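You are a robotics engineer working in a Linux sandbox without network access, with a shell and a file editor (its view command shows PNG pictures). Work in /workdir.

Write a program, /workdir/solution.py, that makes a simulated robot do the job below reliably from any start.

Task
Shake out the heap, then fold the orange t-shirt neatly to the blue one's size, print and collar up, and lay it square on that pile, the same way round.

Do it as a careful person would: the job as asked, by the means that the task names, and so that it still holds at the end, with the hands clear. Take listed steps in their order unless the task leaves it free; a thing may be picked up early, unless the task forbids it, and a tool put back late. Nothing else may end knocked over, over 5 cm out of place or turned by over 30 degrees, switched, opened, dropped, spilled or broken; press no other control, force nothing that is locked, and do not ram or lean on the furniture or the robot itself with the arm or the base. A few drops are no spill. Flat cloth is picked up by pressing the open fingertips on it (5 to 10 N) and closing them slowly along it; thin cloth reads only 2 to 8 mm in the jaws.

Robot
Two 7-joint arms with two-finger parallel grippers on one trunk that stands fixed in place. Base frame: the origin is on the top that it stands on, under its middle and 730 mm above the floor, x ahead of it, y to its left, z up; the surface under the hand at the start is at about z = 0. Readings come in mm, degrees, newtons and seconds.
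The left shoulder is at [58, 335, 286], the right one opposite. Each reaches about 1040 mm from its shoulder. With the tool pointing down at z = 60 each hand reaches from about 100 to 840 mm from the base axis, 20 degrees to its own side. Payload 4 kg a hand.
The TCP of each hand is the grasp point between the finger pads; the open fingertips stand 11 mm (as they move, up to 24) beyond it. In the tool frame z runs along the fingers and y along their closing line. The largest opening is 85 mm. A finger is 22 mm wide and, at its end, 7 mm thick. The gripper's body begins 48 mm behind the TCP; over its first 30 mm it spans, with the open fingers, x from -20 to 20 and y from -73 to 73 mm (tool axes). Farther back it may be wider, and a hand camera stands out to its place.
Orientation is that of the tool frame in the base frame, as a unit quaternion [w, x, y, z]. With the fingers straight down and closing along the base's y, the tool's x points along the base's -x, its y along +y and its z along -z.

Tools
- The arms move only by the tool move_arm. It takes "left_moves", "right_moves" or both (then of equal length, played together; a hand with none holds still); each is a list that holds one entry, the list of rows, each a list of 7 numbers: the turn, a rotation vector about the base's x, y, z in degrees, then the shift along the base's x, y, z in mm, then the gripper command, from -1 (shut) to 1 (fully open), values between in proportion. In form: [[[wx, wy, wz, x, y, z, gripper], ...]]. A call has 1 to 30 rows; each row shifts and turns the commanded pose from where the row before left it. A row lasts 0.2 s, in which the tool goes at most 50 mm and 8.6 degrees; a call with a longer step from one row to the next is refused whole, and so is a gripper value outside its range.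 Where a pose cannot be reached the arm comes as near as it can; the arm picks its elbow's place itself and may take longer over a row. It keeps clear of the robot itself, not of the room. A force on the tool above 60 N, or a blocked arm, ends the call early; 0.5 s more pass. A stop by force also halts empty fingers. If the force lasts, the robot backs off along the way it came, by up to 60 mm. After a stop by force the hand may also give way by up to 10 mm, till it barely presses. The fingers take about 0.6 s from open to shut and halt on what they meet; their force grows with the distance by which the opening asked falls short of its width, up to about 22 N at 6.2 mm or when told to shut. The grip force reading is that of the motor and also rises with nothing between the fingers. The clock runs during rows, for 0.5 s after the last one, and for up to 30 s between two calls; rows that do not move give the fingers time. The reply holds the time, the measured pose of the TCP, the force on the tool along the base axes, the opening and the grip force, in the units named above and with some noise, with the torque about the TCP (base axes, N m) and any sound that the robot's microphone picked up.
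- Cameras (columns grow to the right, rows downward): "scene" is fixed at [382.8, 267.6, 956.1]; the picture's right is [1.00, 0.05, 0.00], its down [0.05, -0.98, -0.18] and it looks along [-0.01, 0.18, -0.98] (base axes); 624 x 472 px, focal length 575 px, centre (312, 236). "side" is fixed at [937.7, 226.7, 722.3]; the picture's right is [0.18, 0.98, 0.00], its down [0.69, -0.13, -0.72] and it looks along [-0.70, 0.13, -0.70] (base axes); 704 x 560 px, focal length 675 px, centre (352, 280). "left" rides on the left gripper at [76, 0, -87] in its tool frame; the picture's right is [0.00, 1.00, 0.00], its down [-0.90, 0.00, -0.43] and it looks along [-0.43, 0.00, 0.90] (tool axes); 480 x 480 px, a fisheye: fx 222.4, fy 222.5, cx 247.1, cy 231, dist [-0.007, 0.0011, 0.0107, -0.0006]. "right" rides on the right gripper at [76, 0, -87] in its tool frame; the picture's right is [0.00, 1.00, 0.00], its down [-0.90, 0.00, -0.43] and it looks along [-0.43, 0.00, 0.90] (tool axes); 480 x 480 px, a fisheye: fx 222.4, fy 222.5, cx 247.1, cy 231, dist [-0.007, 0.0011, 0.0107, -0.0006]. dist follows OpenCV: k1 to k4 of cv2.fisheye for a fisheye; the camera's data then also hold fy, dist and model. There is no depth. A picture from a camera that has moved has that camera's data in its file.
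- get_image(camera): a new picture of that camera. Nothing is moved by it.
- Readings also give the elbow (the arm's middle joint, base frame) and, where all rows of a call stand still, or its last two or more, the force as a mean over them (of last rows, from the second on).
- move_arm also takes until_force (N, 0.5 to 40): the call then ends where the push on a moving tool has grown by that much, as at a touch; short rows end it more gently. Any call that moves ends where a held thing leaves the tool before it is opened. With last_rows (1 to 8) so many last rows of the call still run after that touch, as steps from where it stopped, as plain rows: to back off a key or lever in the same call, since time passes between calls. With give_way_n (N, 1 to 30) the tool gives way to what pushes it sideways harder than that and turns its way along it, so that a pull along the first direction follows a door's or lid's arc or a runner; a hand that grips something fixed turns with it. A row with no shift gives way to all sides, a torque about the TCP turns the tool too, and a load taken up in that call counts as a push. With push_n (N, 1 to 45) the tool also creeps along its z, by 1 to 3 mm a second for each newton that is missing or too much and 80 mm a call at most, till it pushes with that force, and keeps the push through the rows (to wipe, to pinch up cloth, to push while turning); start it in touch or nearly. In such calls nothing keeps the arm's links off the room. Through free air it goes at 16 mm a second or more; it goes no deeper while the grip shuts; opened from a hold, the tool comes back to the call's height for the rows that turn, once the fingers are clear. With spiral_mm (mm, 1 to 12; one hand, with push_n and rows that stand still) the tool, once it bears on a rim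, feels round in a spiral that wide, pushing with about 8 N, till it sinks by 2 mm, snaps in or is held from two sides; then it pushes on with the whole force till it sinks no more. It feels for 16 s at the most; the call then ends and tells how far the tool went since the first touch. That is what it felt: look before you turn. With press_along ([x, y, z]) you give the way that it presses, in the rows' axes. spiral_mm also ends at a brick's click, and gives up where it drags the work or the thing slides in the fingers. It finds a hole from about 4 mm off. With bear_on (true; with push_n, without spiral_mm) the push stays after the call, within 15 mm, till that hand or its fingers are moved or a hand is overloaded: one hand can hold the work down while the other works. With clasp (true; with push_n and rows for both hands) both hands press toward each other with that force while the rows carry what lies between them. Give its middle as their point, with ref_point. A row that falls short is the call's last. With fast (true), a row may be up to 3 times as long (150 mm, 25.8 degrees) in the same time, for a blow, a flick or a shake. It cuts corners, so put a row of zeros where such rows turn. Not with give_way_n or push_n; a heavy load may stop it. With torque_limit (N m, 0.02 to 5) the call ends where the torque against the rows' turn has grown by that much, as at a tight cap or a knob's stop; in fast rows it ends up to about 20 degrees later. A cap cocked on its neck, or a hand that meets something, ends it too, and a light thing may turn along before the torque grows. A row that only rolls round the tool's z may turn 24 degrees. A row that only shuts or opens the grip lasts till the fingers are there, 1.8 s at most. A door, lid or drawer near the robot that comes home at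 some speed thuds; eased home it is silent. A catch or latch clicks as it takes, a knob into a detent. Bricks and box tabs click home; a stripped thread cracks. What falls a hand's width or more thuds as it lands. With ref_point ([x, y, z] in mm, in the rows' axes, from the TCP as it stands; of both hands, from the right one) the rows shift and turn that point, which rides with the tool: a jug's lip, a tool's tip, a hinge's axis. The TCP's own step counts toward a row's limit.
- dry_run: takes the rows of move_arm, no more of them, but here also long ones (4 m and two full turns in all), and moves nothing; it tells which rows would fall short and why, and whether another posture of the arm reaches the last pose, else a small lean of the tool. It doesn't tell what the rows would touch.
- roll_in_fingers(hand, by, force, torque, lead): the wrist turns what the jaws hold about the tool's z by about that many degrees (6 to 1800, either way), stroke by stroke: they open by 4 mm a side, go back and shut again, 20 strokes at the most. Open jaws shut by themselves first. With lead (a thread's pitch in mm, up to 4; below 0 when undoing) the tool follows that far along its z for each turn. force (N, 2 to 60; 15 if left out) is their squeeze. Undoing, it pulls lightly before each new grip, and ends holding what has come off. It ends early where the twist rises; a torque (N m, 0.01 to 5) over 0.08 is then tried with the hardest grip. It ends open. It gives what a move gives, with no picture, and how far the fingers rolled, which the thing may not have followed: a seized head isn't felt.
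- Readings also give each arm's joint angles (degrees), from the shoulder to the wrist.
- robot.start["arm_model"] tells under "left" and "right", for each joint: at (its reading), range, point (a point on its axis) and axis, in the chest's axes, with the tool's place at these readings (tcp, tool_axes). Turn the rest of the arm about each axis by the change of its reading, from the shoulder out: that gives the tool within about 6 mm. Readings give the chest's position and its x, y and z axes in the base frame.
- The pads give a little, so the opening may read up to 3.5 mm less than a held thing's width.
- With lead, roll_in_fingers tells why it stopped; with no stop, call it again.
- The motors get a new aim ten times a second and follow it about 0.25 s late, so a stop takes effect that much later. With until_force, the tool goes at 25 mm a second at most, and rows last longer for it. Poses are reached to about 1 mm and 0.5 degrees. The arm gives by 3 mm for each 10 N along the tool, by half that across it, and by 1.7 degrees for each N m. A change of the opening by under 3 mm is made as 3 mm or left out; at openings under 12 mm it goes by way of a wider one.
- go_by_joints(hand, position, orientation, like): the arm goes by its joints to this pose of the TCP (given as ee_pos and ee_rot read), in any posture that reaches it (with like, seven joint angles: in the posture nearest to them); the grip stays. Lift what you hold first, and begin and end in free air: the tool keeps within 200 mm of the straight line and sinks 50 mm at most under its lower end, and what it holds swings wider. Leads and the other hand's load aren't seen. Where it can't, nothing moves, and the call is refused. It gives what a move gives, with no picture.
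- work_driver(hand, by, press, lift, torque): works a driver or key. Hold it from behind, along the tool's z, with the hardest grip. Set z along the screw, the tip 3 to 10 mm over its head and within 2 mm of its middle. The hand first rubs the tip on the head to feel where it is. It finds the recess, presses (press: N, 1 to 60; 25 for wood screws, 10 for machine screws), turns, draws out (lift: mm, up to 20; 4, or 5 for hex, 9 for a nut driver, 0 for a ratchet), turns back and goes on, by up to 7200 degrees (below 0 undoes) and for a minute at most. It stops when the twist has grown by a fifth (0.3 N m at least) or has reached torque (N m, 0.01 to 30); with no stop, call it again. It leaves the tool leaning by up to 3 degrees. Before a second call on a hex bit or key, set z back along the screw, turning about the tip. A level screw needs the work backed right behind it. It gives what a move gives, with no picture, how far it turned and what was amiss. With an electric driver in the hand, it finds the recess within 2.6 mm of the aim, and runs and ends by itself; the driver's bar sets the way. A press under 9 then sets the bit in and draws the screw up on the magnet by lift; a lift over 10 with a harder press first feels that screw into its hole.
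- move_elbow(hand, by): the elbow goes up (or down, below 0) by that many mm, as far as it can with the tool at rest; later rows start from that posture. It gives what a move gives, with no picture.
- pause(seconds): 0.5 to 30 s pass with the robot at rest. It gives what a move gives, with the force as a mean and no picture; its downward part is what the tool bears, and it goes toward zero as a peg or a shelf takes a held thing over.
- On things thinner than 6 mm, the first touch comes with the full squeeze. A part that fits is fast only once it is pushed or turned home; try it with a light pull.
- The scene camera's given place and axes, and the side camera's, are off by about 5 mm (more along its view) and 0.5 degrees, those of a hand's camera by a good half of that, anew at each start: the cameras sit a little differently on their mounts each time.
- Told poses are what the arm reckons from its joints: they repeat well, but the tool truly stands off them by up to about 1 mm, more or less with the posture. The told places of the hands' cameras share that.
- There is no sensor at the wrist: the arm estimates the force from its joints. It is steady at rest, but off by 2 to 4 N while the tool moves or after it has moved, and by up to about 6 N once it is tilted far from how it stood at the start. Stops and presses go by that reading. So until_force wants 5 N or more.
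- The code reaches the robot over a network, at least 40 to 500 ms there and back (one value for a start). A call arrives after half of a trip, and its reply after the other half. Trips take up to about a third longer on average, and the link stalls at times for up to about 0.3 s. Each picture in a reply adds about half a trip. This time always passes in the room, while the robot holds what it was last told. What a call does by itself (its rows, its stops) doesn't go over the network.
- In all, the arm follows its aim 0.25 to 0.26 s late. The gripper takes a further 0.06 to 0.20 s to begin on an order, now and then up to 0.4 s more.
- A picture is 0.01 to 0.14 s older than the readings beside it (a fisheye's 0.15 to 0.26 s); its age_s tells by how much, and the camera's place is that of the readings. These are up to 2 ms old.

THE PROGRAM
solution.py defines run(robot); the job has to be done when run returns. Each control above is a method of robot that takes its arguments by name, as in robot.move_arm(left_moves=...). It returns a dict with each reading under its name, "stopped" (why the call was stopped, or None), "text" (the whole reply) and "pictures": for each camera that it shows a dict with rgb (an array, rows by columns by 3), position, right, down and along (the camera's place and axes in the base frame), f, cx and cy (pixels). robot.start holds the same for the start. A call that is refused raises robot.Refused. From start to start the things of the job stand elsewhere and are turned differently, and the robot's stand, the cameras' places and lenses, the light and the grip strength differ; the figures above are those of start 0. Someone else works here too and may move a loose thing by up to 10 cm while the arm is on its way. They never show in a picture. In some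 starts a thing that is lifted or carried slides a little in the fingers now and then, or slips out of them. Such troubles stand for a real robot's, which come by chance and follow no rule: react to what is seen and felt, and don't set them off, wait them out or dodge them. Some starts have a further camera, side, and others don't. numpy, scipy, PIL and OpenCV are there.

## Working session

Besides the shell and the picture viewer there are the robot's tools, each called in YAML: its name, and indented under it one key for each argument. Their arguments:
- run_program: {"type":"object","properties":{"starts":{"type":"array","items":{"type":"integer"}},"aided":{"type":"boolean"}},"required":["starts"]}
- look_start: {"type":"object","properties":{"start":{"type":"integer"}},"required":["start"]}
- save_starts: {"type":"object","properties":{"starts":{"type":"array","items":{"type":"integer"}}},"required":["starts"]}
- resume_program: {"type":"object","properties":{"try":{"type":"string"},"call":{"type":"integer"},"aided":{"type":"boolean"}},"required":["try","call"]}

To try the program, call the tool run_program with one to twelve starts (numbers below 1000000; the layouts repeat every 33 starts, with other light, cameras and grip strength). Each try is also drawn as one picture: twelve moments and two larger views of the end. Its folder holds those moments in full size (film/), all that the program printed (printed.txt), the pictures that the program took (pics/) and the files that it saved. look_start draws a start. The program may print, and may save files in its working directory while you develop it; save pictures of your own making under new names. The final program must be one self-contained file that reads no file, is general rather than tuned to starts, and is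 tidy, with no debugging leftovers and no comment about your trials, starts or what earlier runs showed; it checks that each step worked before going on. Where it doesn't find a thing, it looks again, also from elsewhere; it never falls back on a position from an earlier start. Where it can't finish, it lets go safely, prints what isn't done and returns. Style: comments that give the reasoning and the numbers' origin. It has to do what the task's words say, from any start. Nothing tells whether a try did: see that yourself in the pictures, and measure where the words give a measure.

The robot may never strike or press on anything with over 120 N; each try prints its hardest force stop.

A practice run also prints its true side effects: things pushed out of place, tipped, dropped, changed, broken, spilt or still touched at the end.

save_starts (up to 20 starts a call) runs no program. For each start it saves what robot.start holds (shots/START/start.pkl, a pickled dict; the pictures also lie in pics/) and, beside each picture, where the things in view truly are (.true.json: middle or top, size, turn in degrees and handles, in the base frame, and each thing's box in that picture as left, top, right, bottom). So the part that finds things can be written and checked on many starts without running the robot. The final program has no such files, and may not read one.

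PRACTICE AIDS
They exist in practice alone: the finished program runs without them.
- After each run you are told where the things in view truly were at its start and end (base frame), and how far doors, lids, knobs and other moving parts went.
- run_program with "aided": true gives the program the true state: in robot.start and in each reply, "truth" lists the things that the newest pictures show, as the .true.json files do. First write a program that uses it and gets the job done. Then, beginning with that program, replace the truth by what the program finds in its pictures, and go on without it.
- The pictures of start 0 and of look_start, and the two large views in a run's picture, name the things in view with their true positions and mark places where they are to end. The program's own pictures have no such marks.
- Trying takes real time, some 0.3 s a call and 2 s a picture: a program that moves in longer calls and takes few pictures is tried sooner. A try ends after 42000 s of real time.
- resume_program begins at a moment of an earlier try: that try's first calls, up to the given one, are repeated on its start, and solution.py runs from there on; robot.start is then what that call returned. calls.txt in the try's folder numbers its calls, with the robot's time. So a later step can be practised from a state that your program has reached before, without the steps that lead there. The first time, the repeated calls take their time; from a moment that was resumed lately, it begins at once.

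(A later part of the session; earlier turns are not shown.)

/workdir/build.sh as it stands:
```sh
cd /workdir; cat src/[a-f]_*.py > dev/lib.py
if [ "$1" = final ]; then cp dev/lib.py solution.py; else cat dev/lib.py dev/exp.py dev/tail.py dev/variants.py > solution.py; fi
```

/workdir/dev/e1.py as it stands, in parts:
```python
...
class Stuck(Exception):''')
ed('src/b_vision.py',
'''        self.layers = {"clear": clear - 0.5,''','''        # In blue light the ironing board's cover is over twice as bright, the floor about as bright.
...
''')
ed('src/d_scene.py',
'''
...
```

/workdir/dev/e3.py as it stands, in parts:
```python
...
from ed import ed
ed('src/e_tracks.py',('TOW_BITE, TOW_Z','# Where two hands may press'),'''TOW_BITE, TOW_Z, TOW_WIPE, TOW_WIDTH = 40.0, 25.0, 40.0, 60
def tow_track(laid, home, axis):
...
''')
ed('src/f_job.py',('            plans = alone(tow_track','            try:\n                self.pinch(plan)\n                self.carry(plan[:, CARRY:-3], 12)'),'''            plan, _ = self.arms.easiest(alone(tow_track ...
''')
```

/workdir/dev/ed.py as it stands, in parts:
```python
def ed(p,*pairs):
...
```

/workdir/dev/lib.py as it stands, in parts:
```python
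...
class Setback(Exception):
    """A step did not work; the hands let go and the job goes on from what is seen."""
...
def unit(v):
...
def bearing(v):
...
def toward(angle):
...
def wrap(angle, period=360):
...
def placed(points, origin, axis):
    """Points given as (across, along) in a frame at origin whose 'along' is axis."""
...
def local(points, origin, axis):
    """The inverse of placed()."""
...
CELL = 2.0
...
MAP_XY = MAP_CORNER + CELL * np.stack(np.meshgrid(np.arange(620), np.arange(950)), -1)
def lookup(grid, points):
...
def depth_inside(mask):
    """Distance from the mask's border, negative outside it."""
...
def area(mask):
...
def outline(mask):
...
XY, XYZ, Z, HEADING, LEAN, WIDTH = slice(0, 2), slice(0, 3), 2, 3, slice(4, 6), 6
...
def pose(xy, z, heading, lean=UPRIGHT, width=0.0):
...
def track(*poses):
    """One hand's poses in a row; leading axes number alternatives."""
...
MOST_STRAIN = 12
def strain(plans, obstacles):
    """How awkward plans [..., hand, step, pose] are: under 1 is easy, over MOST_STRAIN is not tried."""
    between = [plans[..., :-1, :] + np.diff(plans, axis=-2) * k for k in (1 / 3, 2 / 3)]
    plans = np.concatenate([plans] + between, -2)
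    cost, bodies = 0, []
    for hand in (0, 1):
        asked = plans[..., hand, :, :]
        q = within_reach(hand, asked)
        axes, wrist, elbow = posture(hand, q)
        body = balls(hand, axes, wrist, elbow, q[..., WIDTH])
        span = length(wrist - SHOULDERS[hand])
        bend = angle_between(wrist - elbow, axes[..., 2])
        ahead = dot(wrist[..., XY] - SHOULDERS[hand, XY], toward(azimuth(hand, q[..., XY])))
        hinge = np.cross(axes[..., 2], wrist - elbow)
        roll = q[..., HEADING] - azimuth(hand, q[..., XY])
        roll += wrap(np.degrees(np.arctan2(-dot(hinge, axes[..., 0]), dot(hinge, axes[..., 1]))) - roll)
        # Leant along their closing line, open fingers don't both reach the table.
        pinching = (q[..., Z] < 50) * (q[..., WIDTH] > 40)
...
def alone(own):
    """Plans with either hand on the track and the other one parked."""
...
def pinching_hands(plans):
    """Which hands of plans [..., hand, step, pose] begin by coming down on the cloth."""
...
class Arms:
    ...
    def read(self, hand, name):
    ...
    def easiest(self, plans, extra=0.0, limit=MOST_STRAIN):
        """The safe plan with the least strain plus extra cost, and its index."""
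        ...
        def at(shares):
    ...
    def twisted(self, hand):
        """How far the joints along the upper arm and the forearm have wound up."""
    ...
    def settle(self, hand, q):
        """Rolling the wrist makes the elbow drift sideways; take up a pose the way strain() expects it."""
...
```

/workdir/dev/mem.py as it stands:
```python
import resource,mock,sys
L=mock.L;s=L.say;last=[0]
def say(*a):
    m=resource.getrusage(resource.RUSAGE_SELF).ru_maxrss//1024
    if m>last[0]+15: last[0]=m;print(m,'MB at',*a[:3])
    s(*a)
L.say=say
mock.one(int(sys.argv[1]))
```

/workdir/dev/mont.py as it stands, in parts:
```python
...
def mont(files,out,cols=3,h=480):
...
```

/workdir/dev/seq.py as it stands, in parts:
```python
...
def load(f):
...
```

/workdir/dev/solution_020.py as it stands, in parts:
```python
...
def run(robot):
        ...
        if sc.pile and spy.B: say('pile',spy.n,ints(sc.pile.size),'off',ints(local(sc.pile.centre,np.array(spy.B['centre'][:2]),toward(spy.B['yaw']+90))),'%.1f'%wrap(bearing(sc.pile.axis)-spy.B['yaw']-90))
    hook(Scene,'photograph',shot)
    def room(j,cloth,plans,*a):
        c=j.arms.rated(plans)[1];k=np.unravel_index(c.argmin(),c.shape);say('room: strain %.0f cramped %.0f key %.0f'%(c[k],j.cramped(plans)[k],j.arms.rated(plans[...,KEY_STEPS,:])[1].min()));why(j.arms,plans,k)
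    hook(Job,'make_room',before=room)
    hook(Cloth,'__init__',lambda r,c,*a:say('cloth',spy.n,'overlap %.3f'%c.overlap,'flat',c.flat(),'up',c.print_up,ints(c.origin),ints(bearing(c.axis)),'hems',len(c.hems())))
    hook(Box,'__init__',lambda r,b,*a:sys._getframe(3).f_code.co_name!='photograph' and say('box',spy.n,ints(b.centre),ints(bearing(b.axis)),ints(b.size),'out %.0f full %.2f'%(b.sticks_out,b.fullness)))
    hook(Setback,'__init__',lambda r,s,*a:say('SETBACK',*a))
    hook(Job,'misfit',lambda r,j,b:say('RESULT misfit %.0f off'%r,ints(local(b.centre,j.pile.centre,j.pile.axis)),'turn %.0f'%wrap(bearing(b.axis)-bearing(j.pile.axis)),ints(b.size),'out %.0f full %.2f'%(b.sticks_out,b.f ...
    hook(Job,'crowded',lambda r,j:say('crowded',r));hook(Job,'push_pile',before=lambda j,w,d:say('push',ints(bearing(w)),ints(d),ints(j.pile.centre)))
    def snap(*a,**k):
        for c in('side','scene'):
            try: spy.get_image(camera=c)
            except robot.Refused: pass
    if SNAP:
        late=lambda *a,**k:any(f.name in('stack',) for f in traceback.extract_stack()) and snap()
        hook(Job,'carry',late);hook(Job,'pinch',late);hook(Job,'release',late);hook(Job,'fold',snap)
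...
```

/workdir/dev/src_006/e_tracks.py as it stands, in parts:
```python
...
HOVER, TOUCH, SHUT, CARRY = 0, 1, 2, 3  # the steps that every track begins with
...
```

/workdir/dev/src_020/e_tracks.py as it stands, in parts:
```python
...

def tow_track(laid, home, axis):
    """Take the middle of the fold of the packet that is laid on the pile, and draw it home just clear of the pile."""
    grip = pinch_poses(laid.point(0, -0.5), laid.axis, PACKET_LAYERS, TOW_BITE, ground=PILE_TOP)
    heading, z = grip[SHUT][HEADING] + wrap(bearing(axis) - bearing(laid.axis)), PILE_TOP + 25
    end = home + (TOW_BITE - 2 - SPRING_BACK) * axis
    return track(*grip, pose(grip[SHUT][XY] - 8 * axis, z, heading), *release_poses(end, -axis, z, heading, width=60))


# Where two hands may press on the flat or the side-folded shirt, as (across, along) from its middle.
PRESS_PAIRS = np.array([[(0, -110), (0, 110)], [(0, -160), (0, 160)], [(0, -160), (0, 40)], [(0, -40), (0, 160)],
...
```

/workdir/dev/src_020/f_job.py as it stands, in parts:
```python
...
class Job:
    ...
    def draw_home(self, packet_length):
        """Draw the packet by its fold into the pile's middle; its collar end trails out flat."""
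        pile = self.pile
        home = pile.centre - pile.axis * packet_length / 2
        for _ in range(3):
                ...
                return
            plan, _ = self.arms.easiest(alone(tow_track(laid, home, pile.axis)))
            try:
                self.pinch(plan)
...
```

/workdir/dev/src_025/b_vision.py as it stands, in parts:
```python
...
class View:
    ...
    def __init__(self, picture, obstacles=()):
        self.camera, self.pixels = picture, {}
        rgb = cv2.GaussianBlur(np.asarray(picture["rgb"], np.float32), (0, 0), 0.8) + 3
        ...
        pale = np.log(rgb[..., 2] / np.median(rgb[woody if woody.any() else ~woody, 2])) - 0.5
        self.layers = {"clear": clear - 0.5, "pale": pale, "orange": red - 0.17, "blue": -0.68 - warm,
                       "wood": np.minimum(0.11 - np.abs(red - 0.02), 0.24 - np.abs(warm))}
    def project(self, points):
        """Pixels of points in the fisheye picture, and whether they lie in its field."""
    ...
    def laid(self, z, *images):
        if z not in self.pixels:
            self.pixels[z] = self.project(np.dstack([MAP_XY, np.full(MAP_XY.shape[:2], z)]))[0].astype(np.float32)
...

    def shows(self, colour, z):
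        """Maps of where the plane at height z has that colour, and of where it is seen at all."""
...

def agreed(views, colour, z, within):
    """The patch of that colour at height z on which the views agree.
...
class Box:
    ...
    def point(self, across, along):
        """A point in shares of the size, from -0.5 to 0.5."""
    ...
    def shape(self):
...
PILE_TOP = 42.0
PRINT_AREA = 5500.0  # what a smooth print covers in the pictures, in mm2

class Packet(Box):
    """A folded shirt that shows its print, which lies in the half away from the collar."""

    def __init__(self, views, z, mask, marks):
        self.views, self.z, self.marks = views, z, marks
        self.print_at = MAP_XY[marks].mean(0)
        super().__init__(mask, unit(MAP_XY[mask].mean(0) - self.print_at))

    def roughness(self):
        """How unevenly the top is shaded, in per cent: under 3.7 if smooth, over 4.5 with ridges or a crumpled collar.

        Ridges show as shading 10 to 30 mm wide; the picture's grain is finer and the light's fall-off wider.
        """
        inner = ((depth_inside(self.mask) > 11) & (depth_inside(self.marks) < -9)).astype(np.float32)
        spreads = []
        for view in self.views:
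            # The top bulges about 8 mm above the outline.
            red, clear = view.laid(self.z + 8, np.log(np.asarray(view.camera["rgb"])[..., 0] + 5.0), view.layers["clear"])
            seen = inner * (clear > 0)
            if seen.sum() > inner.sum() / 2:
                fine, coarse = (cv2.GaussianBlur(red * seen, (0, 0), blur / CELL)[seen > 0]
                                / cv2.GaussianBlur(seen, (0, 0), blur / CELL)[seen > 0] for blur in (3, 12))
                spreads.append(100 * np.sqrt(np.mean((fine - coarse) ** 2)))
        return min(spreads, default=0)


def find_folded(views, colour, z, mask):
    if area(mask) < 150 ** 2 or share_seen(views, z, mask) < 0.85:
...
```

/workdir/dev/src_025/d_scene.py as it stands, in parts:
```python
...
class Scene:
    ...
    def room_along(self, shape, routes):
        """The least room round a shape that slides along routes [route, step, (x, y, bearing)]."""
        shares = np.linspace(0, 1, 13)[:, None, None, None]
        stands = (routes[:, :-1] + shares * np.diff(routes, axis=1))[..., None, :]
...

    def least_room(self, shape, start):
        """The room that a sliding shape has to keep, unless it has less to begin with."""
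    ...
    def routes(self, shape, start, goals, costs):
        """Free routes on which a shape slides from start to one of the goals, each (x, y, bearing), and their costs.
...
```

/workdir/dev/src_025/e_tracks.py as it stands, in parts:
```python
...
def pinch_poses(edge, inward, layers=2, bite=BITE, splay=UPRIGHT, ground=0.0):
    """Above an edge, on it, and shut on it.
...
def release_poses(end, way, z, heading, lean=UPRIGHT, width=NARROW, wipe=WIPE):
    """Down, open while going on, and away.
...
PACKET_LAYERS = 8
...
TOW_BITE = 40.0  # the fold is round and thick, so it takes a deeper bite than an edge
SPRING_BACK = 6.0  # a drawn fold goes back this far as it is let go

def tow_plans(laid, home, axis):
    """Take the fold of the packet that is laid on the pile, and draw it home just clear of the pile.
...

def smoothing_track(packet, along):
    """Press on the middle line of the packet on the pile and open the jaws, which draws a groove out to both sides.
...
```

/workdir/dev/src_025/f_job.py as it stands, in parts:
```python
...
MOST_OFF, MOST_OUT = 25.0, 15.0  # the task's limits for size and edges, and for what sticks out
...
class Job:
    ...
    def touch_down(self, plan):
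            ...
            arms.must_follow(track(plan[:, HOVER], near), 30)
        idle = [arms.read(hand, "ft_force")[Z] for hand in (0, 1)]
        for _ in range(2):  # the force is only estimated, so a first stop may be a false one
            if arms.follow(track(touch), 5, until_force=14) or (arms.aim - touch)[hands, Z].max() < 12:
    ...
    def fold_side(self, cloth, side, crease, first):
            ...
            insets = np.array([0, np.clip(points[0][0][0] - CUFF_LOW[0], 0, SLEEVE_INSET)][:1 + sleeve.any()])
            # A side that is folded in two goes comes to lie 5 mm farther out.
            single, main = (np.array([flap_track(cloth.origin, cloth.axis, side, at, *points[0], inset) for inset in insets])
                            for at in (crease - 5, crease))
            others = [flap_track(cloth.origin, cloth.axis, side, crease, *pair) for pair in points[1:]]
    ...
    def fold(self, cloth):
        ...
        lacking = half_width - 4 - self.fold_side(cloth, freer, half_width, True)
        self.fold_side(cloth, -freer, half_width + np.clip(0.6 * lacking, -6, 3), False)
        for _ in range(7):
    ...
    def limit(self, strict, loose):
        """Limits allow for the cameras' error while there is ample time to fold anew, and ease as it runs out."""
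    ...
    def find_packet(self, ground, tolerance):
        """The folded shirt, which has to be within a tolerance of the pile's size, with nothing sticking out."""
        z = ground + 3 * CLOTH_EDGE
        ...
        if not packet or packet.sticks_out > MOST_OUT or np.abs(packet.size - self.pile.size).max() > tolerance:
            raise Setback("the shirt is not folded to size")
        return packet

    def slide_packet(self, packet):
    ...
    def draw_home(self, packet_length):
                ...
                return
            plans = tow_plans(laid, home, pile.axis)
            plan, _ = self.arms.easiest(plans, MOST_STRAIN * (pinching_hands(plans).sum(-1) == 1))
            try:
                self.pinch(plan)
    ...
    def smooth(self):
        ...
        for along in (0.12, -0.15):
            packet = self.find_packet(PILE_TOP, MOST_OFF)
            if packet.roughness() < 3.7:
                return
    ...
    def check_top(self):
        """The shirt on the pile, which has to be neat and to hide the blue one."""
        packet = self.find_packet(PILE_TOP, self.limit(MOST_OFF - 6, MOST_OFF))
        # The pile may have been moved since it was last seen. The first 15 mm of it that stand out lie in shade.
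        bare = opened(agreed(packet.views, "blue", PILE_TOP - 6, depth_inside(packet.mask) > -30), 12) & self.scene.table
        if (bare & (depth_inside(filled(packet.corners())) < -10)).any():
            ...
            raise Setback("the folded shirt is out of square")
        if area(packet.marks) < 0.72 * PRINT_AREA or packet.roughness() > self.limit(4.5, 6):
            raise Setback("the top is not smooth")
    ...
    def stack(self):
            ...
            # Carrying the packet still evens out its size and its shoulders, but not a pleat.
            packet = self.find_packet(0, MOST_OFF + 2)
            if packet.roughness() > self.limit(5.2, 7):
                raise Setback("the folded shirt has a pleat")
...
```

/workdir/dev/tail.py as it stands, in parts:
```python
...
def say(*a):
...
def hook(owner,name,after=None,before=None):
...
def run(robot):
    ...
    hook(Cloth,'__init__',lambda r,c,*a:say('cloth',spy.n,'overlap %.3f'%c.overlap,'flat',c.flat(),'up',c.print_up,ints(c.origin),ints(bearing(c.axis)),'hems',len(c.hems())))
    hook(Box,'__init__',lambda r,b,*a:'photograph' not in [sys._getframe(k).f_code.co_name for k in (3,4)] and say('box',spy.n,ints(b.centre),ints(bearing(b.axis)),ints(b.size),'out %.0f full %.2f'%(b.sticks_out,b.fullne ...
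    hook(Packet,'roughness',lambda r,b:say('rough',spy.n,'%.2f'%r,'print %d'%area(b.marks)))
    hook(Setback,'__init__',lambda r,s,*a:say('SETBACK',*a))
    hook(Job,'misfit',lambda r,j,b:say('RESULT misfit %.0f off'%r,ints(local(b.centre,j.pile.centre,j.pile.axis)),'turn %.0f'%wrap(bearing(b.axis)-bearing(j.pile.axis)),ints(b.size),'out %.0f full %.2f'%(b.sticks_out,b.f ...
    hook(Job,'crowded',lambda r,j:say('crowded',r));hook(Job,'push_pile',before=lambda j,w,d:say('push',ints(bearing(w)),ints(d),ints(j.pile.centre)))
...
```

```bash
cd /workdir/runs; grep -c "would meet" 02[05]_start*/log.txt 01[69]_start*/log.txt | grep -v ":0"; cat ../dev/fs.py; cat ../dev/fin.py
```

```text
025_start414/log.txt:2
019_start369/log.txt:1
# fs.py run cols h starts... : each folding, from the flat shirt to the first look at the packet, in the shirt's frame
import sys,re,os
from seq import *
def view(d,n,o,ax,w,z,tag):
    D=load(d+'/look_%03d.pkl'%n);v=min(D['V'],key=lambda v:L.length(np.array(v.camera['position'][:2])-o))
    g=L.placed(np.stack(np.meshgrid(np.linspace(-w,w,500),np.linspace(w,-w,500)),-1),o,ax)
    im=cv2.remap(np.asarray(v.camera['rgb'],np.uint8)[...,::-1],v.project(np.dstack([g,g[...,0]*0+z]))[0].astype(np.float32),None,cv2.INTER_CUBIC)
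    im=np.clip(im*(215/np.percentile(im,97)),0,255).astype(np.uint8);cv2.putText(im,tag,(3,22),0,.8,(0,255,255),2);return im
if __name__=='__main__':
  run,cols,h=sys.argv[1],int(sys.argv[2]),int(sys.argv[3]);ims=[]
  for s in sys.argv[4:]:
    d=f'../runs/{run}_start{s}';log=open(d+'/log.txt').read();looks=sorted(int(f[-7:-4]) for f in glob.glob(d+'/look_*.pkl'))
    for m in re.finditer(r'cloth (\d+) overlap \S+ flat True up False (\S+) (\S+).*\n(?:(?!cloth).*\n)*?(?:room|plan fold_side)',log):
        n0=int(m.group(1));ax=L.toward(float(m.group(3)));rest=log[m.start():].split('SETBACK the s')[0].split('SETBACK a ')[0];k=rest.find('plan fold [')
        if k<0: last=int(re.findall(r'\n(\d+) ',rest)[-1])
        else: last=int(re.search(r'box (\d+)',rest[k:]).group(1))
        row=[]
        for n in [n for n in looks if n0<=n<=last]:
            D=load(d+'/look_%03d.pkl'%n);M=L.agreed(D['V'],'orange',8,D['table']);o=L.MAP_XY[M].mean(0)
            steps=re.findall(r'plan (fold_side|fold|make_room) (\S+)',log[:[m.end() for m in re.finditer(r'\n(\d+) ',log) if int(m.group(1))<=n][-1]])
            if n>n0: ax=L.Box(M,ax).axis if np.ptp(L.local(L.MAP_XY[M],o,ax)[:,0])<260 else ax
            row.append(view(d,n,o,ax,150 if n==last and k>=0 else 270,8,f'{s}:{n} '+(' '.join(steps[-1]) if n>n0 else '')))
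        ims+=row+[row[0]*0]*(-len(row)%cols)
  mont(ims,'m.png',cols,h)
# fin.py run cols h [starts]: last hand view and last side view of each try
import sys,re,glob
from pk import *
from sd import crop
run=sys.argv[1];ims=[]
for s in sys.argv[4:] or [d.split('start')[1] for d in sorted(glob.glob(f'../runs/{run}_start*'))]:
    d=f'../runs/{run}_start{s}';log=open(d+'/log.txt').read();n,c=re.findall(r'box (\d+) (\S+)',log)[-1]
    f=(sorted(glob.glob(d+'/pics/*_side.png')) or sorted(glob.glob(d+'/pics/*_scene.png')))[-1]
    ims+=[view(run,s,n,58),cv2.resize(crop(f,eval(c)+[55]),(600,600))]
mont(ims,'m.png',int(sys.argv[2]),int(sys.argv[3]))
```

```bash
cd /workdir/dev; cat > /tmp/e.py <<'EOF'
from ed import ed
ed('src/b_vision.py',
'self.camera, self.pixels = picture, {}','self.camera, self.z, self.pixels = picture, None, None',
'self.layers = {"clear": clear - 0.5, "pale"','self.layers = {"clear": clear - np.float32(0.5), "pale"',
('        if z not in self.pixels:','    def shows(self, colour, z):'),
'''        if z != self.z:  # strip by strip, which takes far less memory
            strips = (np.dstack([xy, np.full(xy.shape[:2], z)]) for xy in np.array_split(MAP_XY, 20))
            self.z, self.pixels = z, np.vstack([self.project(strip)[0].astype(np.float32) for strip in strips])
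        return [cv2.remap(image.astype(np.float32), self.pixels, None, cv2.INTER_LINEAR, borderValue=-1) for image in images]

''',
('class Packet(Box):','def find_folded('),
'''class Packet(Box):
    """A folded shirt that shows its print, which lies in the half away from the collar."""

    def __init__(self, views, z, mask, marks):
        self.print_at, self.print_area = MAP_XY[marks].mean(0), area(marks)
        super().__init__(mask, unit(MAP_XY[mask].mean(0) - self.print_at))
        # The top bulges about 8 mm above the outline.
        self.roughness = roughness(views, z + 8, (depth_inside(mask) > 11) & (depth_inside(marks) < -9))


def roughness(views, z, patch):
    """How unevenly a patch is shaded, in per cent: under 3.7 if smooth, over 4.5 with ridges or a crumpled collar.

    Ridges show as shading 10 to 30 mm wide; the picture's grain is finer and the light's fall-off wider.
    """
    spreads = []
    for view in views:
        red, clear = view.laid(z, np.log(np.asarray(view.camera["rgb"])[..., 0] + 5.0), view.layers["clear"])
        seen = (patch & (clear > 0)).astype(np.float32)
        if seen.sum() > patch.sum() / 2:
            fine, coarse = (cv2.GaussianBlur(red * seen, (0, 0), blur / CELL)[seen > 0]
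                            / cv2.GaussianBlur(seen, (0, 0), blur / CELL)[seen > 0] for blur in (3, 12))
            spreads.append(100 * np.sqrt(np.mean((fine - coarse) ** 2)))
    return min(spreads, default=0)


''')
ed('src/d_scene.py',
('        shares = np.linspace(0, 1, 13)[:, None, None, None]','    def least_room'),
'''        stands = ((routes[:, :-1] + share * np.diff(routes, axis=1))[..., None, :] for share in np.linspace(0, 1, 13))
        return np.min([lookup(self.lane, placed(shape, at[..., XY], toward(at[..., 2]))).min((1, 2)) for at in stands], 0)

''')
ed('src/e_tracks.py',
('def tow_plans(','def smoothing_track'),
'''def tow_track(laid, home, axis):
    """Take the middle of the fold of the packet that is laid on the pile, and draw it home just clear of the pile."""
    grip = pinch_poses(laid.point(0, -0.5), laid.axis, PACKET_LAYERS, TOW_BITE, ground=PILE_TOP)
    heading, z = grip[SHUT][HEADING] + wrap(bearing(axis) - bearing(laid.axis)), PILE_TOP + 25
    end = home + (TOW_BITE - 2 - SPRING_BACK) * axis
    return track(*grip, pose(grip[SHUT][XY] - 8 * axis, z, heading), *release_poses(end, -axis, z, heading, width=60))


''')
ed('src/f_job.py',
'''            plans = tow_plans(laid, home, pile.axis)
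            plan, _ = self.arms.easiest(plans, MOST_STRAIN * (pinching_hands(plans).sum(-1) == 1))
''','''            plan, _ = self.arms.easiest(alone(tow_track(laid, home, pile.axis)))
''',
'''        idle = [arms.read(hand, "ft_force")[Z] for hand in (0, 1)]
''','''        for hand in (0, 1):
            if hand not in hands and arms.aim[hand, WIDTH] > 0 and arms.twisted(hand) > 45:
                arms.settle(hand, arms.aim[hand])  # or its elbow would stand in the working arm's way
        idle = [arms.read(hand, "ft_force")[Z] for hand in (0, 1)]
''',
'comes to lie 5 mm farther out.','comes to lie 3 mm farther out.','(crease - 5, crease)','(crease - 3, crease)',
'np.clip(0.6 * lacking, -6, 3)','np.clip(0.6 * lacking, -6, 5)',
'''        """The folded shirt, which has to be within a tolerance of the pile's size, with nothing sticking out."""''',
'''        """The folded shirt and the views of it. It has to be within a tolerance of the pile's size, with nothing sticking out."""''',
'''            raise Setback("the shirt is not folded to size")
        return packet
''','''            raise Setback("the shirt is not folded to size")
        return packet, views
''',
'''            packet = self.find_packet(PILE_TOP, MOST_OFF)
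            if packet.roughness() < 3.7:''','''            packet = self.find_packet(PILE_TOP, MOST_OFF)[0]
            if packet.roughness < 3.7:''',
'packet = self.find_packet(PILE_TOP, self.limit(','packet, views = self.find_packet(PILE_TOP, self.limit(',
'agreed(packet.views,','agreed(views,',
'area(packet.marks) < 0.72 * PRINT_AREA or packet.roughness() >','packet.print_area < 0.72 * PRINT_AREA or packet.roughness >',
'''            packet = self.find_packet(0, MOST_OFF + 2)
            if packet.roughness() >''','''            packet = self.find_packet(0, MOST_OFF + 2)[0]
            if packet.roughness >''')
ed('dev/tail.py',
'''hook(Packet,'roughness',lambda r,b:say('rough',spy.n,'%.2f'%r,'print %d'%area(b.marks)))''',
'''hook(Packet,'__init__',lambda r,b,*a:'photograph' not in [sys._getframe(k).f_code.co_name for k in (3,4,5)] and say('rough',spy.n,'%.2f'%b.roughness,'print %d'%b.print_area))''',
"for k in (3,4)] and say('box'","for k in (3,4,5,6,7)] and say('box'",
"MAP_XY[b.marks].mean(0)","b.print_at")
EOF
PYTHONPATH=. python3 /tmp/e.py; cd ..; sh build.sh; cd dev; sed -n 1,200p mock.py | cut -c1-220
```

```text
"""Offline stand-in: no physics, only checks rows and renders a scripted cloth."""
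import sys,os,pickle,json,time,numpy as np,cv2,importlib.util
from scipy.spatial.transform import Rotation as R
sys.path.insert(0,'/workdir/dev')
spec=importlib.util.spec_from_file_location('L','/workdir/solution.py');L=importlib.util.module_from_spec(spec);spec.loader.exec_module(L)
def layout(s):
    d=pickle.load(open(f'/workdir/shots/{s}/start.pkl','rb'));t={}
    for c in d['pictures']:
        for x in json.load(open(f'/workdir/shots/{s}/pics/000_{c}.true.json'))['things']: t[x['name']]=x
    hd=-45 if s in(6,8,10,15,19,24) else 0 if s in(5,7,9,14,16,18,20,21,32) else 45
    votes=0
    for h in L.HANDS:
        v=L.View(d['pictures'][h]);w,sc=v.laid(0,v.layers['wood'],np.asarray(v.camera['rgb'])[...,0]);votes=votes|((w>0)&(sc>70))
    w=L.main_patch(L.opened(votes>0,30),L.length(L.MAP_XY-L.MIDDLE)<400);q=L.local(L.MAP_XY[w],0,L.toward(hd))
    return d,t,hd,q[:,0].min(),q[:,0].max(),q[:,1].max()
class Mock:
    class Refused(Exception):pass
    def __init__(s,n,up,sh=(0,0)):
        d,t,hd,a,b,u=layout(n);s.d=d;s.up=up;s.t=0
        b=415+50*round((b-417)/50);a=b-800;s.board=L.placed([(b+5,u-1200),(b+350,u-1200),(b+350,u+50),(b+5,u+50)],0,L.toward(hd));s.table=L.placed([(a,u-1200),(b,u-1200),(b,u),(a,u)],0,L.toward(hd));s.dim=(hd,int(a),int(
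        B=t['folded blue t-shirt'];s.B=(L.placed(sh,np.array(B['centre'][:2]),L.toward(B['yaw']+90)),L.toward(B['yaw']+90))
        O=t['orange t-shirt'];c=np.array(O['centre'][:2]);s.cloth=L.hull(np.vstack([c+85*L.toward(np.arange(0,360,40)),np.array(O['own_corners'])[:,:2]]));s.print=None
        s.p=[np.array(d[h+'_ee_pos']) for h in L.HANDS];s.R=[R.from_quat(np.roll(d[h+'_ee_rot'],-1)) for h in L.HANDS];s.w=[85,85]
        s.hd=[L.azimuth(k,s.p[k][:2])+(2*k-1)*d[h+'_joint angles'][6] for k,h in enumerate(L.HANDS)]
        s.B0=s.B[0];s.state='heap';s.grab={};s.hist=[];s.trace=[];s.start={**d,**s.reading()}
    def tip(s,k): return s.p[k]+s.R[k].apply([0,0,24.3])
    def reading(s):
        r={'time':round(s.t,1),'stopped':None,'text':''}
        for k,h in enumerate(L.HANDS):
            s.hd[k]+=L.wrap(L.bearing(s.R[k].apply([1,0,0]))-s.hd[k])
            r.update({h+'_ee_pos':s.p[k].round(1).tolist(),h+'_ee_rot':np.roll(s.R[k].as_quat(),1).tolist(),h+'_opening':max(s.w[k],4),h+'_gripper_force':0,h+'_ft_force':[0,0,7*(s.tip(k)[2]<8+42*(np.abs(L.local(s.tip(k)[
              h+'_joint angles':[0,0,0,0,0,0,(s.hd[k]-L.azimuth(k,s.p[k][:2]))*(2*k-1)],h+'_elbow':L.raised_elbow(k,s.p[k]-s.R[k].apply([0,0,309.5])).tolist()})
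        return r
    def pause(s,seconds): s.t+=seconds;return s.reading()
    def go_by_joints(s,**k): raise s.Refused()
    def move_arm(s,left_moves,right_moves,fast=False,**o):
        assert len(left_moves[0])==len(right_moves[0])<=30
        for rows in zip(left_moves[0],right_moves[0]):
            for k,r in enumerate(rows):
                assert np.linalg.norm(r[:3])<=8.6*(3 if fast else 1) and np.linalg.norm(r[3:6])<=50*(3 if fast else 1) and -1<=r[6]<=1,r
                s.p[k]=s.p[k]+r[3:6];s.R[k]=R.from_rotvec(r[:3],degrees=True)*s.R[k];s.w[k]=(r[6]+1)*42.5
                if s.w[k]==0 and k not in s.grab:s.grab[k]=s.tip(k)
            s.t+=.2;h0=list(s.hd);s.reading()
            for k in(0,1):
                pen=np.array([101,121])-np.abs(L.local(s.tip(k)[:2],*s.B))
                if s.w[k]>80 and s.tip(k)[2]<-4 and pen.min()>0:
                    d=L.unit(np.array(rows[k][3:5]))*pen.min()
                    if L.length(s.cloth.mean(0)-s.B[0])<60:s.cloth=s.cloth+d;s.print=s.print+d
                    s.B=(s.B[0]+d,s.B[1]);s.hist.append([s.tip(0),s.tip(1)]);break
            if s.state in('packet','flat'):
                on=[k for k in(0,1) if k in s.grab and s.state=='packet' or s.w[k]>80 and s.tip(k)[2]<20 and L.length(s.cloth.mean(0)-s.B[0])>60]
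                if on and len(s.grab)<2:
                    k=on[0];c0=s.hist[-1][k][:2];mv=lambda q:L.placed(L.local(q,c0,L.toward(h0[k])),s.tip(k)[:2],L.toward(s.hd[k]));s.cloth=mv(s.cloth);s.o,s.a=mv(s.o),mv(s.o+s.a)-mv(s.o)
                    if s.print is not None:s.print=mv(s.print)
                    if len(s.cloth)==len(L.SHIRT):s.cloth=L.placed(L.SHIRT,s.o,s.a)
            s.hist.append([s.tip(0),s.tip(1)])
            if s.grab and all(s.w[k]>0 for k in s.grab):s.drop();s.grab={}
        s.t+=.8
        if s.state=='heap' and s.grab and len(s.hist)>9:
            k=list(s.grab)[0]
            if s.tip(k)[2]<25 and s.hist[-8][k][2]>100:
                s.cloth=L.placed([(-20,0),(20,0),(70,-330),(0,-480),(-70,-330)],s.tip(k)[:2],L.unit((s.tip(k)-s.hist[-8][k])[:2]));s.state='cone';s.trace.append(s.cloth)
        return s.reading()
    def drop(s):
        ks=list(s.grab);now=np.mean([s.hist[-2][k] for k in ks],0)[:2];way=L.unit(now-np.mean([s.hist[-7][k] for k in ks],0)[:2]);bar=np.array([(-60,-23),(60,-23),(60,23),(-60,23)])
        if s.state=='cone' and len(ks)==1: s.state='heap';return
        if s.state=='packet' and len(ks)==2:s.cloth=L.placed([(-93,75),(93,75),(93,-147),(-93,-147)],now,way);s.print=L.placed(bar-(0,82),now,way);s.trace.append(s.cloth);return
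        if s.state=='packet' and len(ks)==1:
            if not s.up:
                mv=lambda q:q-2*((q-now)@way)[...,None]*way;s.cloth=mv(s.cloth);s.o=mv(s.o);s.up=True;s.print=L.placed(bar+(0,240),s.o,s.a)
            s.trace.append(s.cloth);return
        if s.state=='cone':
            s.o,s.a=now-way*310,way;sh=L.SHIRT.copy();sh[:,1]=sh[:,1].clip(0,325);s.cloth=L.placed(sh,s.o,s.a);s.state='spread'
        elif s.state=='packet': s.cloth=L.placed([(-93,75),(93,75),(93,-147),(-93,-147)],now,way);s.o,s.a=now-way*355,way;s.up=True
        elif len(ks)==2 and max(h[0][2] for h in s.hist[-20:])>250:
            e0=(s.grab[0]-s.grab[1])[:2]@L.right_of(s.a);s.o,s.a=now+way*30,-way;e1=(s.tip(0)-s.tip(1))[:2]@L.right_of(s.a)
            s.up^=bool(e0*e1<0);s.cloth=L.placed(L.SHIRT.clip((-205,0),(205,999)),s.o,s.a);s.state='flat'
        else:
            m=(now+np.mean([s.grab[k] for k in ks],0)[:2])/2+5*way;q=L.local(L.resampled(s.cloth,4),m,way);q[:,1]=q[:,1].clip(0,None);s.cloth=L.placed(q,m,way)
            if abs(way@s.a)>.7:
                s.state='packet';s.cloth=L.placed([(-93,0),(93,0),(93,222),(-93,222)],m,way)
                if way@s.a<0: s.a=way;s.o=m-way*205;s.up=not s.up
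        s.print=L.placed(bar+(0,240),s.o,s.a) if s.up and s.state!='spread' else None;s.trace.append(s.cloth)
    def get_image(s,camera):
        if camera not in L.HANDS: raise s.Refused()
        k=L.HANDS.index(camera);p=dict(s.d['pictures'][camera]);Q=s.R[k];s.t+=.3
        p.update(position=s.p[k]+Q.apply([76,0,-87]),right=Q.apply([0,1,0]),down=Q.apply([-.9026,0,-.4305]),along=Q.apply([-.4305,0,.9026]))
        im=np.full((480,480,3),(100,98,88),np.uint8);v=L.View.__new__(L.View);v.camera=p
        box=np.array([(-1,-1),(1,-1),(1,1),(-1,1)]);z=54 if L.length(s.cloth.mean(0)-s.B[0])<60 else 4
        for poly,h,c in((s.table,0,(170,128,80)),(L.placed(box*(90,110),*s.B),36,(55,75,95)),(L.placed(box*(60,12)-(0,80),*s.B),40,(200,190,170)),(s.cloth,z,(165,88,45)),(s.print,z,(200,170,130)),(s.board,131,(190,200,20
            if poly is not None:
                q=L.resampled(poly,5);cv2.fillPoly(im,[np.rint(v.project(np.c_[q,np.full(len(q),h)])[0]*8).astype(np.int32)],c,cv2.LINE_8,3)
        p['rgb']=im;return {'pictures':{camera:p},'stopped':None,'text':''}
def stop(*a): raise L.Halt()
def one(n):
    from mont import mont
    d=f'/tmp/mock/000_start{n}';os.makedirs(d,exist_ok=True);os.chdir(d);os.system('rm -f *')
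    m=Mock(n%33,n//33%2==1,[(0,0),(0,-150),(-250,0),(0,-100)][n//66]);t=time.time();L.TIME_LIMIT=330;L.Job.let_go=stop;L.run(m)
    im=np.full((330,330,3),255,np.uint8);px=lambda q:np.rint(np.c_[165-q[:,1]/4.5,270-q[:,0]/4.5]).astype(np.int32)
    cv2.fillPoly(im,[px(m.table)],(190,220,235));cv2.fillPoly(im,[px(L.placed(np.array([(-1,-1),(1,-1),(1,1),(-1,1)])*(94,114),*m.B))],(200,100,0))
    cv2.fillPoly(im,[px(m.board)],(255,220,200))
    for b in((60,330),(60,-330),(0,0)):cv2.circle(im,tuple(map(int,px(np.array([b]))[0])),10,(0,0,0),-1)
    for q,c in zip(m.trace,[(0,160,0),(200,0,200)]+[(0,0,255)]*9):cv2.polylines(im,[px(q)],True,c)
    cv2.putText(im,str(n),(3,15),0,.5,(0,0,0));cv2.imwrite('plan.png',im)
    cs=[l.split()[1][:5]+(l.split()[2] if l.split()[1] in('stack','fold') else '')+':'+l.split()[3]+('*' if l.split()[1][:4]=='fold' and l.split()[2][1:2] in('2','3') else '') for l in open('log.txt') if l.startswith('pl
    print(n,m.dim,'t%.0f cpu%.0f'%(m.t,time.time()-t),*cs,*[l for l in open('log.txt') if 'Error' in l],flush=True)
if __name__=='__main__':
    from multiprocessing import Pool
    ns=eval(sys.argv[1]);Pool(2,maxtasksperchild=1).map(one,ns,1)
    from mont import mont
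    mont([cv2.imread(f'/tmp/mock/000_start{n}/plan.png') for n in ns][:36],'/workdir/dev/m.png',6,280)
```

```bash
cd /workdir/dev; cat seq.py | head -30; cat > so.py <<'EOF'
import re,glob,sys,pickle
from fs import *
out=[]
for d in sorted(glob.glob('../runs/02[05]_start*'))+sorted(glob.glob('../runs/019_start*')):
    log=open(d+'/log.txt').read()
    ns=re.findall(r'box (\d+)',log)
    if not ns: continue
    n=int(ns[-1])
    try: D=load(d+'/look_%03d.pkl'%n)
    except Exception as e: print(d,e);continue
    M=L.agreed(D['V'],'orange',54,D['table'])
    try: B=L.find_folded(D['V'],'orange',54,M)
    except Exception as e: B=None
    if B is None: print(d,'none');continue
    out.append((d[8:],n,np.packbits(M),B.axis,B.centre,B.size,B.sticks_out,B.fullness,B.roughness))
pickle.dump(out,open('so.pkl','wb'))
EOF
OMP_NUM_THREADS=1 python3 so.py; (OMP_NUM_THREADS=1 python3 mem.py 22)
```

```text
import sys,pickle,glob,numpy as np,lib as L
from show import *
def load(f):
    d=pickle.load(open(f,'rb'));V=[]
    for p,c in d['views']:
        v=L.View(p);v.layers['clear']=c-.5;V.append(v)
    d['V']=V;d['table']=np.unpackbits(d['table'])[:L.MAP_XY[...,0].size].reshape(L.MAP_XY.shape[:2])>0;return d
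def tile(f,half=320,z=5,k=0):
    d=load(f);T=d['T'];im=canvas(L,d['V'][k],z)
    if T:
        for p,c in zip(T['own_corners']+[T['neck']],[(255,0,0),(255,255,0),(0,255,0),(0,255,255),(255,255,255)]):dots(L,im,p[:2],c,3 if half>250 else 1)
        c=T['centre'][:2]
    else:
        m=L.agreed(d['V'],'orange',5,d['table']);c=L.MAP_XY[m].mean(0) if m.any() else L.MIDDLE
    return crop(L,im,c,half,f.split('start')[1].replace('/look_',':')[:-4]+' t%d'%d['t']+(' %.2f'%T['lies_open'] if T else '')),T
if __name__=='__main__':
    run,cols,h=sys.argv[1],int(sys.argv[2]),int(sys.argv[3]);ims=[]
    for s in sys.argv[4:]:
        row=[];last=None
        for f in sorted(glob.glob(f'../runs/{run}_start{s}/look_*.pkl'))[2:]:
            im,T=tile(f);q=np.array(T['own_corners']) if T else np.random.rand(1)*1e5
            if last is not None and np.abs(q-last).max()>12:row.append(im)
            last=q
        ims+=row+[im*0]*(-len(row)%cols)
    mont(ims,'m.png',cols,h)
../runs/019_start372 none
../runs/019_start379 none
../runs/019_start381 none
182 MB at variant {}
225 MB at plan look [5,0]
261 MB at plan look [0,10]
22 (45, -335, 465, 813) t211 cpu68 lay_b:6/17 fold_:2/7 make_:0/4 stack-:NO76 slide:0/13 stack[1,0]:3/3 OK [0. 0.]
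['VmPeak:\t  662684 kB\n', 'VmHWM:\t  272524 kB\n', 'VmRSS:\t  244732 kB\n', 'Threads:\t2\n']
```

```bash
cd /workdir/dev; cat > so2.py <<'EOF'
import pickle,numpy as np,lib as L,cv2
from mont import mont
ims=[]
for d,n,pm,ax,c,sz,so,fu,ro in pickle.load(open('so.pkl','rb')):
    M=np.unpackbits(pm)[:L.MAP_XY[...,0].size].reshape(L.MAP_XY.shape[:2])>0
    rim=L.outline(M);s,t=L.local(rim,c,ax).T
    o=[]
    for sd in (-1,1):
        k=(s*sd>0)&(np.abs(t)<0.42*sz[1]);w=np.abs(s[k]);o.append((np.abs(s[s*sd>0]).max()-np.percentile(w,30)))
    print(d,np.rint(sz),'out %.0f new %.0f full %.3f rough %.2f'%(so,max(o),fu,ro))
    im=np.zeros((280,260,3),np.uint8);cv2.polylines(im,[np.rint(np.c_[130+s,140-t]).astype(np.int32)],True,(0,160,255));cv2.rectangle(im,(130-94,140-114),(130+94,140+114),(255,100,0));cv2.putText(im,'%s %.0f %.0f'%(d[-3:],so,max(o)),(50,140),0,.7,(255,255,255),1);ims.append(im)
mont(ims,'m.png',7,230)
EOF
OMP_NUM_THREADS=1 python3 so2.py
```

```text
020_start400 [202. 232.] out 7 new 12 full 0.947 rough 2.73
020_start401 [187. 201.] out 10 new 11 full 0.974 rough 4.09
020_start402 [178. 233.] out 5 new 7 full 0.957 rough 2.96
020_start403 [187. 212.] out 6 new 7 full 0.944 rough 4.36
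020_start404 [180. 228.] out 2 new 6 full 0.946 rough 4.49
020_start405 [180. 211.] out 7 new 8 full 0.988 rough 4.94
020_start406 [185. 228.] out 5 new 5 full 0.957 rough 3.35
020_start407 [180. 242.] out 6 new 6 full 0.958 rough 4.93
020_start408 [187. 217.] out 10 new 14 full 0.933 rough 4.16
020_start409 [183. 212.] out 5 new 18 full 0.914 rough 5.51
020_start410 [208. 204.] out 6 new 9 full 0.951 rough 5.17
020_start411 [197. 226.] out 7 new 13 full 0.933 rough 3.41
025_start412 [209. 219.] out 4 new 7 full 0.957 rough 3.05
025_start413 [172. 228.] out 4 new 8 full 0.954 rough 3.49
025_start414 [201. 216.] out 7 new 9 full 0.935 rough 3.44
025_start415 [173. 225.] out 3 new 7 full 0.955 rough 5.26
025_start416 [204. 220.] out 5 new 9 full 0.940 rough 3.45
025_start417 [204. 214.] out 7 new 13 full 0.954 rough 2.98
025_start418 [187. 233.] out 3 new 5 full 0.956 rough 3.23
025_start419 [181. 238.] out 3 new 5 full 0.955 rough 3.29
025_start420 [176. 215.] out 2 new 5 full 0.958 rough 3.85
025_start421 [182. 236.] out 6 new 9 full 0.961 rough 3.06
025_start422 [203. 219.] out 6 new 12 full 0.943 rough 2.68
025_start423 [180. 220.] out 4 new 5 full 0.959 rough 3.34
019_start366 [193. 226.] out 4 new 6 full 0.959 rough 4.01
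019_start369 [185. 231.] out 3 new 5 full 0.961 rough 3.57
019_start373 [184. 230.] out 6 new 9 full 0.961 rough 3.07
019_start374 [201. 238.] out 5 new 9 full 0.944 rough 3.47
019_start380 [182. 226.] out 8 new 16 full 0.957 rough 4.06
019_start383 [198. 237.] out 6 new 8 full 0.948 rough 3.51
019_start384 [197. 222.] out 4 new 6 full 0.963 rough 3.26
019_start388 [188. 227.] out 8 new 15 full 0.939 rough 3.52
019_start390 [198. 198.] out 8 new 9 full 0.926 rough 2.05
```

View /workdir/dev/m.png

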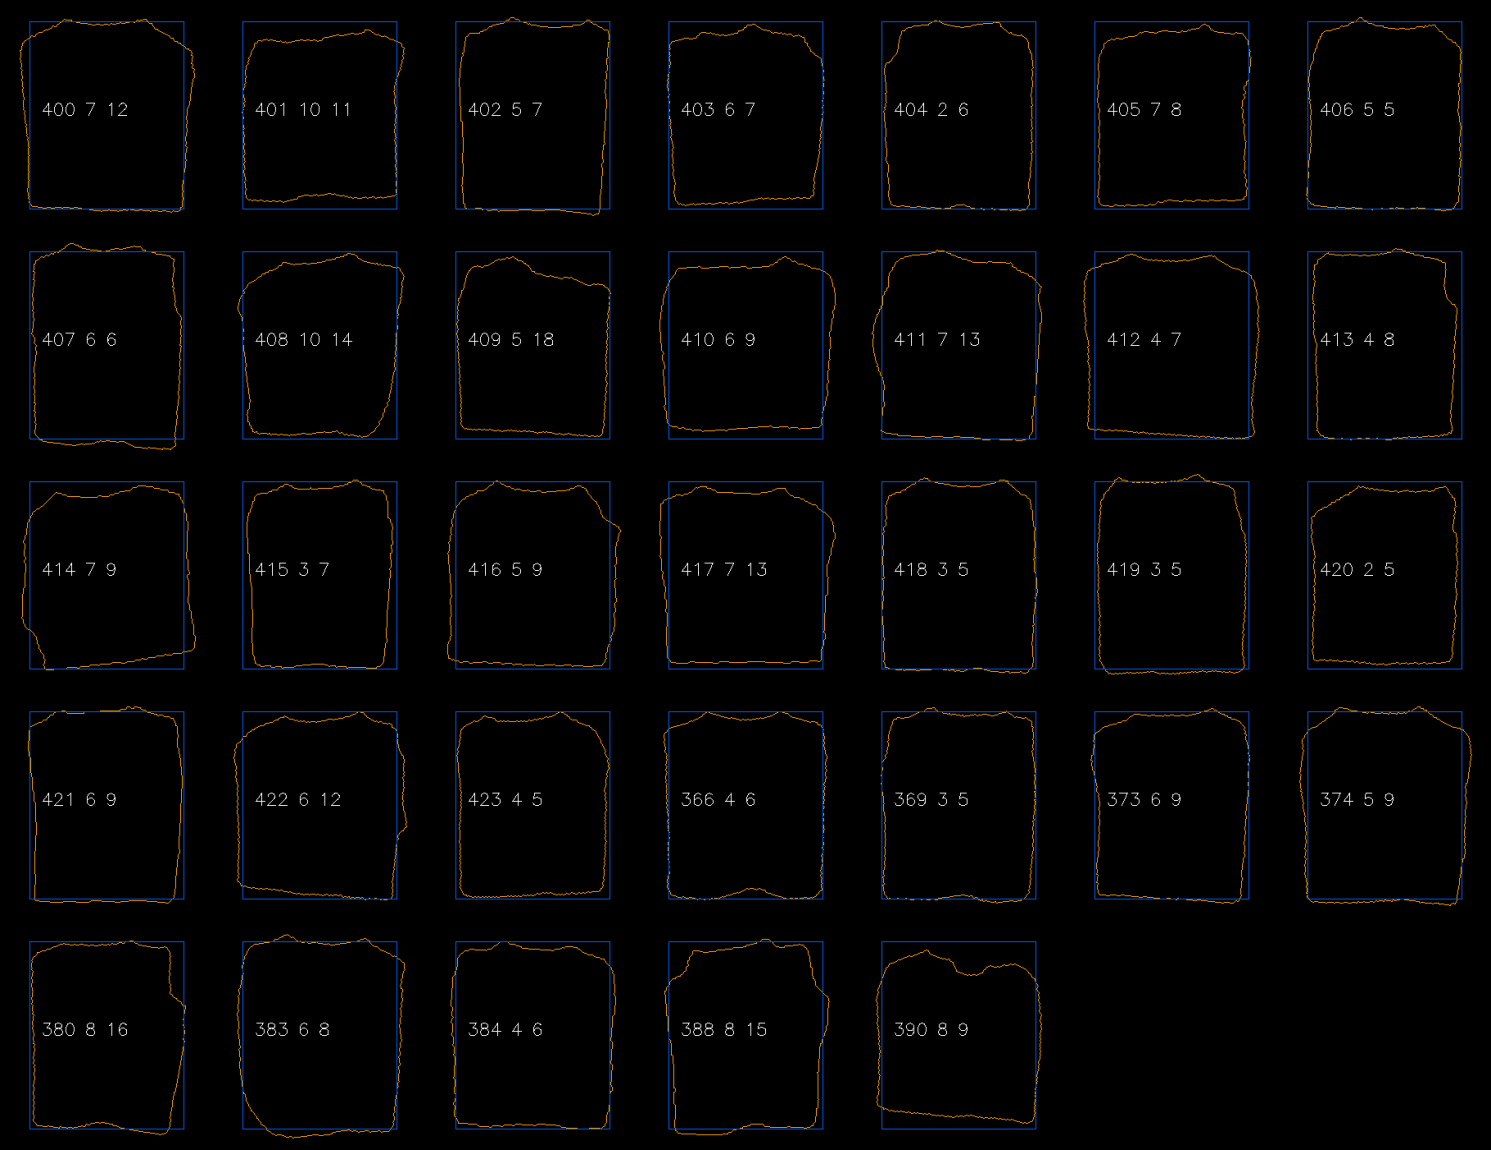

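```bash
cd /workdir/dev; cat > so3.py <<'EOF'
import pickle,numpy as np,lib as L,cv2
from scipy.stats import siegelslopes
for d,n,pm,ax,c,sz,so,fu,ro in pickle.load(open('so.pkl','rb')):
    M=np.unpackbits(pm)[:L.MAP_XY[...,0].size].reshape(L.MAP_XY.shape[:2])>0
    rim=L.outline(M);s,t=L.local(rim,c,ax).T
    k=(t<0)&(np.abs(s)<0.4*sz[0]);sl=np.polyfit(s[k],t[k],1)[0]
    r=[]
    for a in (0,0.5,1):
        s2=s+a*sl*t
        r.append(max(np.abs(s2[s2*sd>0]).max()-np.percentile(np.abs(s2[(s2*sd>0)&(np.abs(t)<0.42*sz[1])]),30) for sd in(-1,1)))
    print(d[-3:],np.rint(sz),'out %.0f'%so,np.rint(r),'skew %.1f full %.3f rough %.2f'%(np.degrees(sl),fu,ro))
EOF
python3 so3.py
```

```text
400 [202. 232.] out 7 [12. 12. 13.] skew -1.8 full 0.947 rough 2.73
401 [187. 201.] out 10 [11. 13. 15.] skew 2.2 full 0.974 rough 4.09
402 [178. 233.] out 5 [7. 6. 7.] skew -1.6 full 0.957 rough 2.96
403 [187. 212.] out 6 [ 7. 10. 12.] skew 3.8 full 0.944 rough 4.36
404 [180. 228.] out 2 [6. 7. 8.] skew -1.5 full 0.946 rough 4.49
405 [180. 211.] out 7 [ 8. 11. 14.] skew 3.3 full 0.988 rough 4.94
406 [185. 228.] out 5 [5. 5. 4.] skew -0.9 full 0.957 rough 3.35
407 [180. 242.] out 6 [6. 6. 8.] skew -2.5 full 0.958 rough 4.93
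408 [187. 217.] out 10 [14. 16. 18.] skew 2.0 full 0.933 rough 4.16
409 [183. 212.] out 5 [18. 18. 19.] skew -3.3 full 0.914 rough 5.51
410 [208. 204.] out 6 [ 9. 10. 11.] skew 1.3 full 0.951 rough 5.17
411 [197. 226.] out 7 [13. 15. 16.] skew -2.3 full 0.933 rough 3.41
412 [209. 219.] out 4 [ 7. 10. 14.] skew -3.7 full 0.957 rough 3.05
413 [172. 228.] out 4 [ 8.  9. 11.] skew 1.6 full 0.954 rough 3.49
414 [201. 216.] out 7 [ 9. 11. 14.] skew 4.7 full 0.935 rough 3.44
415 [173. 225.] out 3 [7. 7. 8.] skew -0.6 full 0.955 rough 5.26
416 [204. 220.] out 5 [9. 8. 6.] skew -1.9 full 0.940 rough 3.45
417 [204. 214.] out 7 [13. 13. 13.] skew 0.2 full 0.954 rough 2.98
418 [187. 233.] out 3 [5. 5. 5.] skew -1.1 full 0.956 rough 3.23
419 [181. 238.] out 3 [5. 5. 6.] skew 0.8 full 0.955 rough 3.29
420 [176. 215.] out 2 [5. 5. 6.] skew -1.3 full 0.958 rough 3.85
421 [182. 236.] out 6 [9. 9. 9.] skew 0.1 full 0.961 rough 3.06
422 [203. 219.] out 6 [12. 12. 15.] skew -5.1 full 0.943 rough 2.68
423 [180. 220.] out 4 [5. 7. 9.] skew 2.7 full 0.959 rough 3.34
366 [193. 226.] out 4 [6. 6. 6.] skew 0.8 full 0.959 rough 4.01
369 [185. 231.] out 3 [5. 6. 7.] skew -1.3 full 0.961 rough 3.57
373 [184. 230.] out 6 [ 9. 12. 15.] skew -3.8 full 0.961 rough 3.07
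374 [201. 238.] out 5 [9. 9. 8.] skew -0.3 full 0.944 rough 3.47
380 [182. 226.] out 8 [16. 13. 12.] skew -3.9 full 0.957 rough 4.06
383 [198. 237.] out 6 [8. 7. 7.] skew -0.9 full 0.948 rough 3.51
384 [197. 222.] out 4 [6. 6. 6.] skew -1.5 full 0.963 rough 3.26
388 [188. 227.] out 8 [15. 19. 20.] skew 4.9 full 0.939 rough 3.52
390 [198. 198.] out 8 [ 9.  9. 11.] skew -4.1 full 0.926 rough 2.05
```

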